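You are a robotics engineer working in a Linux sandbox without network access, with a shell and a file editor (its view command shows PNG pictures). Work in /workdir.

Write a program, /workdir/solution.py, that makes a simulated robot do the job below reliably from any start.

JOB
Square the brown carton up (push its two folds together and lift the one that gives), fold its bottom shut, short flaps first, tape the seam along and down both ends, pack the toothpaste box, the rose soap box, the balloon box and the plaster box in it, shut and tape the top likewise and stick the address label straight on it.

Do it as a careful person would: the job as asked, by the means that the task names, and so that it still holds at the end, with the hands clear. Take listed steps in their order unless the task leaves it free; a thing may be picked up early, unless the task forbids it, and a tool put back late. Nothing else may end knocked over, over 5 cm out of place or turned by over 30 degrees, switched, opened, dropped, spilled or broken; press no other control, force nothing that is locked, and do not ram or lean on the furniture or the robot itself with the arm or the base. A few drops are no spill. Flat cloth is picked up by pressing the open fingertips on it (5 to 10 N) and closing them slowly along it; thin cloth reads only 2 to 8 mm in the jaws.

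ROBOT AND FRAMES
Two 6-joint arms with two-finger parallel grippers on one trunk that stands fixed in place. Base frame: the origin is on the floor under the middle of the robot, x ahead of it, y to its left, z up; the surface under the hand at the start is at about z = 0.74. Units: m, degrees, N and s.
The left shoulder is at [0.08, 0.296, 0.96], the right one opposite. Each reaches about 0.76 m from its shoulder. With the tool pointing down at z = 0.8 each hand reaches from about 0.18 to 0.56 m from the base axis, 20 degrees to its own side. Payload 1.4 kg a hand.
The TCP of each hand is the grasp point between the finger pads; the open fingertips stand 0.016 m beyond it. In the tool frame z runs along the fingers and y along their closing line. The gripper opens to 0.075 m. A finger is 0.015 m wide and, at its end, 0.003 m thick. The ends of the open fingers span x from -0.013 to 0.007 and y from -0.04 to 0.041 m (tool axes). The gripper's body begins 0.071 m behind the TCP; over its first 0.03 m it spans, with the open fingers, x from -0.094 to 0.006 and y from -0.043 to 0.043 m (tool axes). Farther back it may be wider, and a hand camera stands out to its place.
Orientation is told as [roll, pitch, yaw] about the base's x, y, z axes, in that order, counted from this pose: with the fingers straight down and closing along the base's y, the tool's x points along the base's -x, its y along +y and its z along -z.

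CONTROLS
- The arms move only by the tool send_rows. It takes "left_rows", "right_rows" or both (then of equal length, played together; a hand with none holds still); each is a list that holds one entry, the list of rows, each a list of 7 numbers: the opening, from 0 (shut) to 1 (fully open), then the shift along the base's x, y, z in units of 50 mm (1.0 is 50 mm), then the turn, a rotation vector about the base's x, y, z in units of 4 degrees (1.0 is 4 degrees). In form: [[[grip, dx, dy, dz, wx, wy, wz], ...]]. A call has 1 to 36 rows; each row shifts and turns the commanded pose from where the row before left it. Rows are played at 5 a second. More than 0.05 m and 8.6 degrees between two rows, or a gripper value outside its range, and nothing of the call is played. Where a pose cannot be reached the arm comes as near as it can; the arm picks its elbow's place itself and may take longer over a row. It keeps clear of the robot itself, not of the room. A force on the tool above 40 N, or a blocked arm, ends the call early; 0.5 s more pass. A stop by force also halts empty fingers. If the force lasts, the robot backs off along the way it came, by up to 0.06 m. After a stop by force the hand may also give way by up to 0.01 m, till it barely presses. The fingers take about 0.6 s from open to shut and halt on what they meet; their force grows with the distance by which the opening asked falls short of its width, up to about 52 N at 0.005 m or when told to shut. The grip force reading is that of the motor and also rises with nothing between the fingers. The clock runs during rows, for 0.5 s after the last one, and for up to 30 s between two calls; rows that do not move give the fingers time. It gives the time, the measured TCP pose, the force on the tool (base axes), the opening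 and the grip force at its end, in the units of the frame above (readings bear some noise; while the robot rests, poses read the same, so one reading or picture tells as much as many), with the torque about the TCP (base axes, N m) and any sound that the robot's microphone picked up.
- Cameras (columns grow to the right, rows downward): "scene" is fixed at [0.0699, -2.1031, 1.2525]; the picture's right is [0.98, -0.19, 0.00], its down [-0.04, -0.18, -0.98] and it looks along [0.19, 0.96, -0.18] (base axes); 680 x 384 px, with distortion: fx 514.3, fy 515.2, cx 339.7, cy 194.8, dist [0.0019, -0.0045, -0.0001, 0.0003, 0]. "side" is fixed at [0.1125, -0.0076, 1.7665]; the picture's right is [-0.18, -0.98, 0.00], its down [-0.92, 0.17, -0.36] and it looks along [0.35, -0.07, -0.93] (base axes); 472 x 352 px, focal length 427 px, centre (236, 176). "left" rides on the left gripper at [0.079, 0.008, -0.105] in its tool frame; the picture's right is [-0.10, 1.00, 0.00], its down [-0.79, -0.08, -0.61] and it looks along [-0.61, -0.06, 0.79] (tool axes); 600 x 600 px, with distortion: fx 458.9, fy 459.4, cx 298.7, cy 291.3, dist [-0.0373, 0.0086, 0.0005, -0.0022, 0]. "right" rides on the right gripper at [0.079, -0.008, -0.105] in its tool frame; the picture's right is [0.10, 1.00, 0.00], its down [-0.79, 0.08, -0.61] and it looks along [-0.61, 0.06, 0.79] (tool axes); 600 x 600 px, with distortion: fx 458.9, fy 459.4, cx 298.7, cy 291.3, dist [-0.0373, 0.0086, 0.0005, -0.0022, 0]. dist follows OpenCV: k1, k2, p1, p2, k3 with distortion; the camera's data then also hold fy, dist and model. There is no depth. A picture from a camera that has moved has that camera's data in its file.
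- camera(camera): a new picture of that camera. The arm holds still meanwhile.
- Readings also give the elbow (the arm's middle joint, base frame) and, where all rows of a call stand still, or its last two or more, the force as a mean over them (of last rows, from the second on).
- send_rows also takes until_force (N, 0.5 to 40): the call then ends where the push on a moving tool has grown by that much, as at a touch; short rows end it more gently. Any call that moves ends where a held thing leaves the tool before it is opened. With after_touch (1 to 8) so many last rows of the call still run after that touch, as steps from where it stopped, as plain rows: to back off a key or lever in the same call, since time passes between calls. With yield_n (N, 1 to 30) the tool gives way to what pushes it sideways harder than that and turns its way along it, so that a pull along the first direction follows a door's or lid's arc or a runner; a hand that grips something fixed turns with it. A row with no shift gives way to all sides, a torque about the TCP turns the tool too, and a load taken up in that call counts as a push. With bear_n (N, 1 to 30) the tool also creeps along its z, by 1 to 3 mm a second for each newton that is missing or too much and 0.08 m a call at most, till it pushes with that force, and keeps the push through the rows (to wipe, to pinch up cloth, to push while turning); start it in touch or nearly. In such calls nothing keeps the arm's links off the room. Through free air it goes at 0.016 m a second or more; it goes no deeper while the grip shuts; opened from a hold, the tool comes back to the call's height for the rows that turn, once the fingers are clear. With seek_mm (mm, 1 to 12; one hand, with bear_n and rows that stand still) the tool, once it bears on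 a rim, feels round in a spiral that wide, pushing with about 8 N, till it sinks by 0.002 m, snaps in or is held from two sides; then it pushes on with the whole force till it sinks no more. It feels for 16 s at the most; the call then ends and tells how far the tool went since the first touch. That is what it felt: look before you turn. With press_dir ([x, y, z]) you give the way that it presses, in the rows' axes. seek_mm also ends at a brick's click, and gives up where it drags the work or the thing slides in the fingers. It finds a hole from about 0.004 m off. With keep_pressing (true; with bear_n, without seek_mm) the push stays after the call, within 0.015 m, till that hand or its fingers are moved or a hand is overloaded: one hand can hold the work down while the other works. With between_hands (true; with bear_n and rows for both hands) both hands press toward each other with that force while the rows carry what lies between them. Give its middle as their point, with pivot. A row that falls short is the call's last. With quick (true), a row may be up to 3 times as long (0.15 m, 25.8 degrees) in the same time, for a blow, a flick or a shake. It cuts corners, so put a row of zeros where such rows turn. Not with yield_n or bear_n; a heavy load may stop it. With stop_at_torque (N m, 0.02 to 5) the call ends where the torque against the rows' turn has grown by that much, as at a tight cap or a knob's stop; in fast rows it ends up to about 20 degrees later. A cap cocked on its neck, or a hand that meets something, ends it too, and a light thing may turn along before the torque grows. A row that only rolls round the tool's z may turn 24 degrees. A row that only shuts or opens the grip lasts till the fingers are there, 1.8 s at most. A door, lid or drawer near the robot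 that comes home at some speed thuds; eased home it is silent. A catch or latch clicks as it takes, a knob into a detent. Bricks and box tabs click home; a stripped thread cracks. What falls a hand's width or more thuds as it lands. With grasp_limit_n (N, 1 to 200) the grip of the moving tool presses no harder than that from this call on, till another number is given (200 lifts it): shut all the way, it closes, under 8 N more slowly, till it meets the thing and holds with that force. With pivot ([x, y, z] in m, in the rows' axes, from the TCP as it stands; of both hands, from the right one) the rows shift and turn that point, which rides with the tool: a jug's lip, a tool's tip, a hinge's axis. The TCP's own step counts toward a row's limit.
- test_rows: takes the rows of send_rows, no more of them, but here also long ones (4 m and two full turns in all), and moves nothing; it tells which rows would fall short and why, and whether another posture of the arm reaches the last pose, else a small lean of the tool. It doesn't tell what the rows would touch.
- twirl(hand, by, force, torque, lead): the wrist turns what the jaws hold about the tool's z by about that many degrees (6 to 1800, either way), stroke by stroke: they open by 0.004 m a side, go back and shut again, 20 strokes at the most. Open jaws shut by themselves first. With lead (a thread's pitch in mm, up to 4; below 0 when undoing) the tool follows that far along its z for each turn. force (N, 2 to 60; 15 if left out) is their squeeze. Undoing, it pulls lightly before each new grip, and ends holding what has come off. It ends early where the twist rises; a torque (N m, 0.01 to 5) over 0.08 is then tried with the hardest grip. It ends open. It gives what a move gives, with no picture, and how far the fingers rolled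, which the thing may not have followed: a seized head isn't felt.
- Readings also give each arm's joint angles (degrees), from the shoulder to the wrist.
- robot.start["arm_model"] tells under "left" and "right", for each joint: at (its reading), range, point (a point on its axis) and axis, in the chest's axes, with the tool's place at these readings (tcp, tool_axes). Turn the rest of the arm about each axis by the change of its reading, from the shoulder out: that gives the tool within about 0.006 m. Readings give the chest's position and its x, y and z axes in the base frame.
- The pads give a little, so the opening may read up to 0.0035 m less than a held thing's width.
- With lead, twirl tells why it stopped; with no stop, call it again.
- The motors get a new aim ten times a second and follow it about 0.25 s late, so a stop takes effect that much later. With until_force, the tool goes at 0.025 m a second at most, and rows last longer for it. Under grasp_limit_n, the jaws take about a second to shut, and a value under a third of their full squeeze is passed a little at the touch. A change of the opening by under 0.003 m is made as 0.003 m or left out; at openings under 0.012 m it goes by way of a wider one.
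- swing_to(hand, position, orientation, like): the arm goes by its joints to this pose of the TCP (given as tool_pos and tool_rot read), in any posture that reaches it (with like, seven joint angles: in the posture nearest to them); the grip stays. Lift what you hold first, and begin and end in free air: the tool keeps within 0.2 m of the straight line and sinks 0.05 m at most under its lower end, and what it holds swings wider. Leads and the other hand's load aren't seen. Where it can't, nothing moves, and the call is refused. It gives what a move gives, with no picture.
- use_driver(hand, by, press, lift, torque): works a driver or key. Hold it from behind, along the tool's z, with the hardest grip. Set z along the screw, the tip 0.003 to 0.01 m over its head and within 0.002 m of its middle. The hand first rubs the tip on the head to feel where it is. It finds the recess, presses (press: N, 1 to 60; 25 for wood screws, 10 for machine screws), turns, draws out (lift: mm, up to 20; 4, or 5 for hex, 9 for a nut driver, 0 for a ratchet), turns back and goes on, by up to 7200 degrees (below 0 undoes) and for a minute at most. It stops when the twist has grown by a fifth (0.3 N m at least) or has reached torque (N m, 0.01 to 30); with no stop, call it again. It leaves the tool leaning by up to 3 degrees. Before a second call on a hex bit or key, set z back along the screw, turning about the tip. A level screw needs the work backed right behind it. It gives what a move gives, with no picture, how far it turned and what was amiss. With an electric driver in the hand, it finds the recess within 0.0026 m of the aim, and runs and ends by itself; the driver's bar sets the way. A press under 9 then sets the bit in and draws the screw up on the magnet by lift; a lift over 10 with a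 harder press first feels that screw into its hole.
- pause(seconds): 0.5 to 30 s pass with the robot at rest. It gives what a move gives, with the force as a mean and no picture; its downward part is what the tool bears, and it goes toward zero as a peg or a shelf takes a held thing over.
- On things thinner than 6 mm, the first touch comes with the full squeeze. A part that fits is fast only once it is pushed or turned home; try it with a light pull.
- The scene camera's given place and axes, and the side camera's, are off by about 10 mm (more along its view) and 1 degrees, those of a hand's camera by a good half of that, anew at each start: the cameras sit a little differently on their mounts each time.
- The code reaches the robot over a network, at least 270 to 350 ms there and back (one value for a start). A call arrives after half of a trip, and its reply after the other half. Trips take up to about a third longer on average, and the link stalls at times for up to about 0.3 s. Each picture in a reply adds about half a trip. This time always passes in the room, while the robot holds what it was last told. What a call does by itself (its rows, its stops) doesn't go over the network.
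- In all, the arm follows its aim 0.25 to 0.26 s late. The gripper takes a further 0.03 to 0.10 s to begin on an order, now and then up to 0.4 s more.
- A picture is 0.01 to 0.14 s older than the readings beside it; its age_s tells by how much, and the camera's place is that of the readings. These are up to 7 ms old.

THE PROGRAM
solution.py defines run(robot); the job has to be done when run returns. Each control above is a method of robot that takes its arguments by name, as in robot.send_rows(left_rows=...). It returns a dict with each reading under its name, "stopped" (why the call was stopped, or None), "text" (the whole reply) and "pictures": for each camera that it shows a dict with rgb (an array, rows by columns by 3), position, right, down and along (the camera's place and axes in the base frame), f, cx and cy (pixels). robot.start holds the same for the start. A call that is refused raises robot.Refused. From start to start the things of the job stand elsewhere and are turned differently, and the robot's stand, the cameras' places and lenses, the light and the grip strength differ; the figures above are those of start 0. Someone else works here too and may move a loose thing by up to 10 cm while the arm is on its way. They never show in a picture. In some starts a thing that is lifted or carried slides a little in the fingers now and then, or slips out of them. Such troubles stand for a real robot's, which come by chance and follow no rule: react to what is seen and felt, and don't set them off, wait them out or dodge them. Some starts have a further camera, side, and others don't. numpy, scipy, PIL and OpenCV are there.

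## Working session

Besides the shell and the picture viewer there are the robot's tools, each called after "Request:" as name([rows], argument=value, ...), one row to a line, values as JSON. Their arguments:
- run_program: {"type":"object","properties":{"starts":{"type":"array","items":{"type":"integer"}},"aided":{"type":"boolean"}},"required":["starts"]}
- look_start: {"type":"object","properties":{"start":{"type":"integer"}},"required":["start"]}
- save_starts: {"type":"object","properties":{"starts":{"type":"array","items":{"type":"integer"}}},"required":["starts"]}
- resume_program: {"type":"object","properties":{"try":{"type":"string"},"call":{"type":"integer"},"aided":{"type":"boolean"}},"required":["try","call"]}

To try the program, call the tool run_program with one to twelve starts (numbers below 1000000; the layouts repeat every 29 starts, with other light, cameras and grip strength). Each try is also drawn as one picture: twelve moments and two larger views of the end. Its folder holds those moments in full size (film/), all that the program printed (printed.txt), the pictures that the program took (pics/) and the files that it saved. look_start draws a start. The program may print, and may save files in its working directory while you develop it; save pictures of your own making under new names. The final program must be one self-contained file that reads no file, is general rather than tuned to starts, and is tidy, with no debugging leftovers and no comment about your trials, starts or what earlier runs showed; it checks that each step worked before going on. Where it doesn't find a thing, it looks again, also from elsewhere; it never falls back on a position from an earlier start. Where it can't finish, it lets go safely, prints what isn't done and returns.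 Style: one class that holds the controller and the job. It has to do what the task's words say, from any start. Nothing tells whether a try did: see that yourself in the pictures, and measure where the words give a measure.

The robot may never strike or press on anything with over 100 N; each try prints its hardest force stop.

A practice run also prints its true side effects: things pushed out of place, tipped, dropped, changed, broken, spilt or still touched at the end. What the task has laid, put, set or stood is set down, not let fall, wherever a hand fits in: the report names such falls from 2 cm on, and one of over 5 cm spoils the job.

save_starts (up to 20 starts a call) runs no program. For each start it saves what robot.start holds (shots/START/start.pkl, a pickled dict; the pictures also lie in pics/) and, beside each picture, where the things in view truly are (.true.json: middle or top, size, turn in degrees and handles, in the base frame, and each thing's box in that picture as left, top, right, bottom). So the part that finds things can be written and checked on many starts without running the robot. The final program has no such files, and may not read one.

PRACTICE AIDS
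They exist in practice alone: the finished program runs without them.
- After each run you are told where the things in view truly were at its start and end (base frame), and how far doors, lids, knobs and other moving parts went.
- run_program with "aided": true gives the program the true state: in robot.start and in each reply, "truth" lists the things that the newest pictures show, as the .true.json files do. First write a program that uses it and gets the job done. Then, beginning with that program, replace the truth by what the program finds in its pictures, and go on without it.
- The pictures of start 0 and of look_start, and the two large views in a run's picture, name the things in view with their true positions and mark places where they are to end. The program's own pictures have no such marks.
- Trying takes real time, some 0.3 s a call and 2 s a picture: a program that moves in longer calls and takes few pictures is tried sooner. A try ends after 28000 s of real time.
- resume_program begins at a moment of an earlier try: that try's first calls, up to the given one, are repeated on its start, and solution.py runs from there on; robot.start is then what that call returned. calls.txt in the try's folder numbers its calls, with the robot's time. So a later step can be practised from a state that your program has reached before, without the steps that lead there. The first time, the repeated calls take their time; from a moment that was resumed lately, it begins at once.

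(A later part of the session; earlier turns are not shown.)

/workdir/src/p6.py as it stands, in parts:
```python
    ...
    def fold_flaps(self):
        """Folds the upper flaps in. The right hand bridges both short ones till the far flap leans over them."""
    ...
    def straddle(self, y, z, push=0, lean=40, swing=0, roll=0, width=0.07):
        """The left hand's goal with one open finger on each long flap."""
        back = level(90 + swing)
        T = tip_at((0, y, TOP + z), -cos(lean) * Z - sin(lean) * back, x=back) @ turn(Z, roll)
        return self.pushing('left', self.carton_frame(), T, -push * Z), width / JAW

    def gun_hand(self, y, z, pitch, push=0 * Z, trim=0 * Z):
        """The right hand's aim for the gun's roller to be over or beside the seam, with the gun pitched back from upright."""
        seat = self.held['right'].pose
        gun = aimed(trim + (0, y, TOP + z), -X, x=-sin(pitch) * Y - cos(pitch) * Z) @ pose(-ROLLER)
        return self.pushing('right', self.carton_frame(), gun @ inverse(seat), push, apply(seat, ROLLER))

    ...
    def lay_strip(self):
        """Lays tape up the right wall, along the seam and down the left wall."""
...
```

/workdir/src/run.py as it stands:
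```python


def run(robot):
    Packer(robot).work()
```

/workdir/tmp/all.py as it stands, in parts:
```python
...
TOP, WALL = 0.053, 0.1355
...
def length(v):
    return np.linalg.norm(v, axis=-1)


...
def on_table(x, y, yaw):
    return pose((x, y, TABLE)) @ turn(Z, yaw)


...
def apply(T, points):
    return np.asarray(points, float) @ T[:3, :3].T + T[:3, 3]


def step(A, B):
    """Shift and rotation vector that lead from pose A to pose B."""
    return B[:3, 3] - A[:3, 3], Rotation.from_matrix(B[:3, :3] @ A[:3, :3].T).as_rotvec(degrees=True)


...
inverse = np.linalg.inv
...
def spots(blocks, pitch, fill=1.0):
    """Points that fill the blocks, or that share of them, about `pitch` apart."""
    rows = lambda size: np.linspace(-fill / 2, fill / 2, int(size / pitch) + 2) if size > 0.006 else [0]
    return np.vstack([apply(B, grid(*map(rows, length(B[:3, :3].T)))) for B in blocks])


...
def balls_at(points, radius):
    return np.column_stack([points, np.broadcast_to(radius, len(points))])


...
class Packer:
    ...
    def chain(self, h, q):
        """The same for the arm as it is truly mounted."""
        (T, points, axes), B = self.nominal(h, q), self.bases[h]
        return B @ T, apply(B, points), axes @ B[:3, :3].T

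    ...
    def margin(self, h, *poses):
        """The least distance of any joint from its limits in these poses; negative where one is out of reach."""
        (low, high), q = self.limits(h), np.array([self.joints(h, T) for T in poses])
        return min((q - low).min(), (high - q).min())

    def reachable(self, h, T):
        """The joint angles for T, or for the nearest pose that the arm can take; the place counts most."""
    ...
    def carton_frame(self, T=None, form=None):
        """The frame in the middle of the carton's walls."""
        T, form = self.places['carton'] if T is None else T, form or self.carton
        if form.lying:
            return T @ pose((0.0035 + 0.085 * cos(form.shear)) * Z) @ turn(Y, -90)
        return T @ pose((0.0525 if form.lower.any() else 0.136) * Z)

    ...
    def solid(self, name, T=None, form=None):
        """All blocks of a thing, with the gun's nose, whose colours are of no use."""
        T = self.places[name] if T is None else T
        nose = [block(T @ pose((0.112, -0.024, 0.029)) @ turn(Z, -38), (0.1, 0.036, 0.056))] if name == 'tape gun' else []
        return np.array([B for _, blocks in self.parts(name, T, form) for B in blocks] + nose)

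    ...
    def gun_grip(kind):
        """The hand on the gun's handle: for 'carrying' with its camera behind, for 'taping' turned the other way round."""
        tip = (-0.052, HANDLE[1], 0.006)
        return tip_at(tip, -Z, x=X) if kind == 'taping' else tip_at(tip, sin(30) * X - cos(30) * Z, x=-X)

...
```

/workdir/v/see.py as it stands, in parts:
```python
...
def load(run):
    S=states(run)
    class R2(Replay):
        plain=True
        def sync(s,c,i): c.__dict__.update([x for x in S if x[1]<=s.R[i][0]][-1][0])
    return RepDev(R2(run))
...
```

```bash
cd /workdir; cat > tmp/s21.py <<'E'
import sys; sys.argv=['x']
exec(open('/workdir/v/nb.py').read())
class R:
    start=pickle.load(open('/workdir/shots/0/start.pkl','rb'))
class Dry(Packer):
    def play(s,paths,**kw):
        f=sys._getframe(2)
        while f.f_code.co_name in('move','go','roll','set_jaws','grip','travel'): f=f.f_back
        for h,P in paths.items():
            T=P[-1][0]; s.aim[h],s.opening[h]=P[-1]
            for T,_ in P[::2]+P[-1:]:
                if s.margin(h,T)<1.5:
                    a,b=step(s.chain(h,s.reachable(h,T))[0],T); k=(h[0],f.f_lineno-f.f_code.co_firstlineno); s.bad[k]=max(s.bad.get(k,0),round(length(b)+1000*length(a)))
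        return True
    def tool(s,h): return s.aim[h] if h in s.aim else Packer.tool(s,h)
    def travel(s,h,T,opening=None,blocks=None): s.play({h:[(T,s.opening[h] if opening is None else opening)]})
    def grip(s,*a): return True
    def fingertip(s,h): return apply(s.carton_frame(),TOP*Z)
    def cross_arms(s): return 80,(0,40,30,0)
    shift=confirm=wait=see_carton=check_hold=sight_gun=look=retire=lambda *a,**k:None
    def bring(s,**g): [s.travel(h,*v) for h,v in g.items()]
c=Dry(R())
gun=SimpleNamespace(name='tape gun',pose=inverse(c.gun_grip('taping')),weight=4.7,width=.022,balls=balls_at(spots(c.solid('tape gun',np.eye(4)),.03,.9),.004))
def dry(what,x,y,yaw,low):
    c.places['carton']=on_table(x,y,yaw); c.carton=SimpleNamespace(lying=False,shear=0,upper=np.zeros(4),lower=np.full(4,90*low)); c.bad={}
    c.held['right']=gun if what=='tape' else None
    if what=='tape': c.aim['right']=c.gun_hand(-.19,.04,-3); c.aim['left']=c.straddle(-.03,.09)[0]; c.lay_strip()
    else: c.fold_flaps()
    return ' '.join(f'{h}{l}:{v}' for (h,l),v in c.bad.items() if v>2)
if __name__=='__main__':
    for what,P in (('fold',((.46,-.11,10),(.46,-.11,0),(.46,-.13,0),(.44,-.12,0),(.48,-.11,0))),('tape',((.46,-.12,17),(.46,-.12,5),(.46,-.14,5),(.49,-.13,8),(.44,-.13,3)))):
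        for p in P: print(what,p,*['| '+dry(what,*p,l) for l in (0,1)])
E
python3 tmp/s21.py; sed -n '/def lay_strip/,/def tape_shows/p' src/p6.py | grep -n "" | sed -n '14,40p' | cut -c1-130
```

```text
fold (0.46, -0.11, 10) |  | 
fold (0.46, -0.11, 0) |  | 
fold (0.46, -0.13, 0) |  | 
fold (0.44, -0.12, 0) |  | 
fold (0.48, -0.11, 0) |  | 
tape (0.46, -0.12, 17) |  | 
tape (0.46, -0.12, 5) |  | 
tape (0.46, -0.14, 5) |  | 
tape (0.49, -0.13, 8) |  | 
tape (0.44, -0.13, 3) |  | 
14:        self.move([self.straddle(-0.03, 0.05)])
15:        self.move([self.straddle(-0.03, 0.035, 6), self.straddle(-0.03, 0, 15), self.straddle(-0.03, 0, 22)], speed=0.008)
16:        if self.over_top(self.fingertip('left'))[2] > 0.012:
17:            raise RuntimeError('the flaps do not lie flat')
18:        self.carton.upper[:] = 90
19:        roll((-0.17, 0.02, -3), (-0.16, -0.05, -3), speed=0.02)
20:        roll(*2 * [(-WALL, -0.05, -3)], push=7 * Y, bearing_on=1)
21:        roll((-WALL, -0.006, -3), push=7 * Y)
22:        roll((-0.14, -0.004, -3), (-0.13, 0.03, 0), (-0.112, 0.028, 3))
23:        roll(*2 * [(-0.112, 0.012, 3)], push=-8 * Z, bearing_on=2)
24:        roll((-0.07, 0.012, 3), push=Y - 9 * Z)
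25:        roll((-0.07, 0.012, 3), push=-15 * Z)
26:        self.move([self.straddle(-0.03, 0), self.straddle(0.02, 0.03), self.straddle(0.2, 0.06, lean=50)], speed=0.02)
27:        self.retire('left')
28:        for along, back, push in ((-0.035, 20, 14), (0, 40, 10), (0.045, 55, 8), (0.09, 68, 8)):
29:            roll((along, 0.012, back), push=Y - push * Z, bearing_on=2)
30:        roll((0.145, 0.012, 68), push=Y - 7 * Z)
31:        roll((0.15, -0.008, pitch))
32:        self.sight_gun(self.look('left', apply(self.carton_frame(), grid((-0.09, 0, 0.09), (0.05, 0.12, 0.28), (TOP, 0.12))), s
33:        self.travel('left', *self.straddle(y, 0.08, 0, *way, 0.038))
34:        self.move([self.straddle(y, z, push, *way, 0.038) for z, push in ((0.02, 0), (0, 5), (0, 25))], speed=0.012)
35:        roll((0.143, -0.008, pitch))
36:        roll(*2 * [(WALL, -0.008, pitch)], push=-7 * Y)
37:        roll((WALL, -0.034, pitch - 4), push=-7 * Y)
38:        roll((WALL, -0.058, pitch - 10), push=-7 * Y)
39:        roll((0.16, -0.055, pitch - 10))
40:        self.move([self.straddle(y, z, 0, *way, 0.038) for z in (0, 0.08)])
```

```bash
cd /workdir && wc -l src/*.py dev/*.py && cat mk.sh
```

```text
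   111 src/dev.py
   206 src/p0.py
   149 src/p1.py
   283 src/p2.py
   263 src/p3.py
   170 src/p4.py
   180 src/p5.py
   171 src/p6.py
    83 src/p7.py
   100 src/p8.py
     4 src/run.py
    26 dev/cam.py
    21 dev/e1.py
    17 dev/e10.py
    20 dev/e11.py
    16 dev/e12.py
    20 dev/e13.py
     6 dev/e14.py
     3 dev/e15.py
    21 dev/e16.py
    14 dev/e17.py
     2 dev/e18.py
    18 dev/e19.py
    23 dev/e2.py
     3 dev/e20.py
    15 dev/e21.py
    13 dev/e22.py
    15 dev/e23.py
    13 dev/e24.py
    10 dev/e25.py
    20 dev/e26.py
    11 dev/e27.py
    14 dev/e28.py
     4 dev/e29.py
    30 dev/e3.py
     4 dev/e30.py
     4 dev/e31.py
    12 dev/e32.py
     6 dev/e33.py
     8 dev/e34.py
    15 dev/e35.py
    21 dev/e36.py
     8 dev/e4.py
    27 dev/e5.py
    33 dev/e6.py
    33 dev/e7.py
     3 dev/e8.py
     5 dev/e9.py
     1 dev/f1.py
     1 dev/f2.py
    27 dev/f3.py
    14 dev/f4.py
    21 dev/f5.py
    13 dev/f6.py
     1 dev/f7.py
    34 dev/flip.py
    22 dev/g.py
    58 dev/kin.py
     4 dev/lab.py
    86 dev/lib.py
     3 dev/off.py
    36 dev/pack.py
    27 dev/q2.py
    61 dev/st.py
    21 dev/st2.py
    40 dev/st3.py
    47 dev/st4.py
    33 dev/t.py
    36 dev/tape.py
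  2840 total
#!/bin/bash
# ./mk.sh dev/eN.py ... : program parts + dev layer + experiment;  ./mk.sh final : the finished program
cd /workdir
if [ "$1" = final ]; then cat src/p[0-9]*.py src/run.py > solution.py; else cat src/p[0-9]*.py src/dev.py "$@" > solution.py; fi
python3 -m py_compile solution.py
```

```bash
cd /workdir && wc -c src/*.py && cat src/p0.py
```

```text
 7108 src/dev.py
 7583 src/p0.py
 8130 src/p1.py
15553 src/p2.py
17046 src/p3.py
10464 src/p4.py
10986 src/p5.py
10662 src/p6.py
 5109 src/p7.py
 5881 src/p8.py
   43 src/run.py
98565 total
"""Erects, packs, tapes and labels a carton with two arms.

Poses are 4 x 4 matrices in the base frame; lengths are in metres and angles in degrees. Things are modelled as sets of
blocks, which serve both to find them in the hands' pictures and to keep the arms clear of them.
"""
import itertools
from types import SimpleNamespace

import cv2
import numpy as np
from scipy.optimize import least_squares
from scipy.spatial.transform import Rotation

X, Y, Z = np.eye(3)
TABLE = 0.74

HANDS = {'left': 1, 'right': -1}
SHOULDERS = {h: np.array([0.06, 0.3 * side, 0.96]) for h, side in HANDS.items()}
DOWN = np.diag([-1.0, 1, -1, 1])
TIP = 0.016
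JAW = 0.075
JOINT_RANGE = np.array([[-148, 173], [-88, 118], [2, 175], [-88, 88], [2, 178], [-118, 118]], float)
MOTOR_STIFFNESS = np.array([300, 400, 400, 14, 12, 11.0])
LINK_SAG = np.array([0.05, 0.05, 0.13, 0.4, 0.4, 0.4])
# What is to be expected of an arm's errors: six joint offsets, shift and turn of its camera, shift and tilt of its mount.
ARM_ERRORS = [0.6, 0.6, 0.6, 2.5, 2.5, 2.5, 0.004, 0.004, 0.009, 0.45, 0.45, 0.45, 0.006, 0.003, 0.003, 0.3, 0.6]
FINGER_BALLS = np.array([[0, 0.002, 0.011, 0.005], [-0.008, 0.004, -0.006, 0.011], [-0.02, 0.009, -0.029, 0.019],
                         [-0.055, 0.012, -0.048, 0.017], [-0.08, 0.012, -0.058, 0.014]])
PALM_BALLS = np.array([[x, y, -0.074, 0.019] for x in (-0.077, -0.044, -0.011) for y in (-0.03, 0, 0.03)]
                      + [[-0.044, 0, z, 0.034] for z in (-0.11, -0.145, -0.18)])
CAMERA_BALLS = np.array([[x, 0, -0.125, 0.012] for x in (0.005, 0.022, 0.039, 0.056)] + [[0.087, 0, -0.118, 0.022]])
# Joint angles from which either hand overlooks its half of the table, varied enough to reveal the arm's errors.
SURVEY = [[20, 0, 140, -25, 60, -95], [45, -5, 140, 20, 130, -75], [40, -10, 105, 65, 80, 10], [15, 50, 50, 65, 45, -45],
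          [30, 30, 80, 75, 135, -100], [-30, 0, 120, 75, 55, -70], [-30, 0, 120, 45, 55, 65]]
REST = np.array([-25, -25, 115, 45, 90, 0.0])

# Colour and size of each box, in the order of packing.
BOXES = {'toothpaste box': ('teal', (0.135, 0.038, 0.032)), 'rose soap box': ('pink', (0.082, 0.054, 0.03)),
         'balloon box': ('yellow', (0.072, 0.048, 0.036)), 'plaster box': ('blue', (0.078, 0.05, 0.026))}
# Where each box goes, from the middle of the carton's floor; the last one lies on the others.
SEATS = dict(zip(BOXES, ((0.034, -0.005, 0), (-0.024, 0.046, 0), (-0.022, -0.05, 0), (0, 0, 0.034))))
# From the middle of the carton's walls to its shut top, and to the gun's roller when that bears on a short wall.
TOP, WALL = 0.053, 0.1355
LABEL = (0.114, 0.076, 0.0004)
FEEDER_TOP = 0.075
HANDLE, ROLL, ROLLER = np.array([[-0.0876, -0.018, 0.029], [0.037, 0.0093, 0.029], [0.1415, -0.0505, 0.029]])

# Hue, its spread, and the least and greatest strength of each colour, in logarithmic chroma.
COLOURS = {'teal': (185, 19, 0.35, 9), 'pink': (18, 32, 0.2, 9), 'yellow': (-81, 11, 0.45, 9), 'blue': (139, 27, 0.3, 9),
           'brown': (-57, 17, 0.24, 1.5), 'orange': (-70, 16, 0.7, 9), 'green': (214, 40, 0.06, 0.33),
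           'white': (0, 180, 0, 0.075)}


# -------------------------------------------------------------------- geometry

def cos(a):
    return np.cos(np.radians(a))


def sin(a):
    return np.sin(np.radians(a))


def length(v):
    return np.linalg.norm(v, axis=-1)


def unit(v):
    return np.asarray(v, float) / np.linalg.norm(v)


def cross(a, b):
    return a[..., [1, 2, 0]] * b[..., [2, 0, 1]] - a[..., [2, 0, 1]] * b[..., [1, 2, 0]]


def level(a):
    """The level unit vector with bearing a."""
    return np.array([cos(a), sin(a), 0.0])


def bearing(v):
    return np.degrees(np.arctan2(v[1], v[0]))


def wrap(a, period=360):
    return (a + period / 2) % period - period / 2


def pose(p=(0, 0, 0), R=np.eye(3)):
    T = np.eye(4)
    T[:3, :3], T[:3, 3] = R, p
    return T


def spun(vector):
    return cv2.Rodrigues(np.radians(vector))[0]


def turn(axis, a, about=(0, 0, 0)):
    """The rotation by a about an axis through a point."""
    R = spun(unit(axis) * a)
    return pose(about - R @ np.asarray(about, float), R)


def on_table(x, y, yaw):
    return pose((x, y, TABLE)) @ turn(Z, yaw)


def raised(T, height):
    return pose(height * Z) @ T


def aimed(p, z, x=None, y=None):
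    """The pose at p with this z axis and its x or y axis as near as may be to the one given."""
    z = unit(z)
    x = unit(cross(y, z) if x is None else x - z * (x @ z))
    return pose(p, np.column_stack([x, cross(z, x), z]))


def tip_at(p, z, x=None, y=None):
    """The tool pose with the fingertips at p."""
    return aimed(p, z, x, y) @ pose(-TIP * Z)


def apply(T, points):
    return np.asarray(points, float) @ T[:3, :3].T + T[:3, 3]


def step(A, B):
    """Shift and rotation vector that lead from pose A to pose B."""
    return B[:3, 3] - A[:3, 3], Rotation.from_matrix(B[:3, :3] @ A[:3, :3].T).as_rotvec(degrees=True)


def close_to(A, B, distance, angle):
    shift, spin = step(A, B)
    return length(shift) < distance and length(spin) < angle


def blend(A, B, k):
    shift, spin = step(A, B)
    return pose(A[:3, 3] + k * shift, spun(k * spin) @ A[:3, :3])


inverse = np.linalg.inv


def changed(record, **fields):
    return SimpleNamespace(**{**vars(record), **fields})


def block(T, size, at=(0, 0, 0)):
    """A cuboid, as the map from the unit cube."""
    return T @ pose(at, np.diag(size))


def disc(T, radius, height, at):
    return [block(T @ pose(at) @ turn(Z, a), (1.954 * radius, 0.523 * radius, height)) for a in range(0, 180, 30)]


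def swollen(blocks, by):
    scale = 1 + 2 * by / np.linalg.norm(blocks[:, :3, :3], axis=1)
    return blocks * np.column_stack([scale, np.ones(len(blocks))])[:, None]


def spots(blocks, pitch, fill=1.0):
    """Points that fill the blocks, or that share of them, about `pitch` apart."""
    rows = lambda size: np.linspace(-fill / 2, fill / 2, int(size / pitch) + 2) if size > 0.006 else [0]
    return np.vstack([apply(B, grid(*map(rows, length(B[:3, :3].T)))) for B in blocks])


def grid(*axes):
    return np.array(list(itertools.product(*axes)))


def balls_at(points, radius):
    return np.column_stack([points, np.broadcast_to(radius, len(points))])


def moved(T, balls):
    return balls_at(apply(T, balls[:, :3]), balls[:, 3])


def gap(balls, others):
    """The least distance between two sets of balls."""
    return (length(balls[:, None, :3] - others[:, :3]) - balls[:, 3:] - others[:, 3]).min()


def clearance(balls, blocks):
    """The least distance from balls to blocks."""
    size = np.linalg.norm(blocks[:, :3, :3], axis=1)[:, None]
    out = np.abs((balls[:, :3] - blocks[:, None, :3, 3]) @ blocks[:, :3, :3]) / size - size / 2
    return (length(np.maximum(out, 0)) + np.minimum(out.max(2), 0) - balls[:, 3]).min()


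def carton_blocks(K, shear, upper, lower):
    """The carton's panels: z along the tube, y along its long walls, and flaps in the order far, left, near, right."""
    across, blocks = 0.085 * level(-shear), []
    for k, (middle, facing) in enumerate(((across, 0), (0.12 * Y, 90 - shear), (-across, 180), (-0.12 * Y, 270 - shear))):
        wall, (width, height) = K @ pose(middle) @ turn(Z, facing) @ pose(0.00175 * X), ((0.24, 0.101), (0.17, 0.094))[k % 2]
        blocks.append(block(wall, (0.0035, width, height)))
        for end, angles in ((0, upper), (180, lower)):
            hinge = wall @ turn(X, end) @ pose(height / 2 * Z) @ turn(Y, -angles[k])
            blocks.append(block(hinge, (0.0035, width - 0.006, 0.0855), 0.04275 * Z))
    return np.array(blocks)
```

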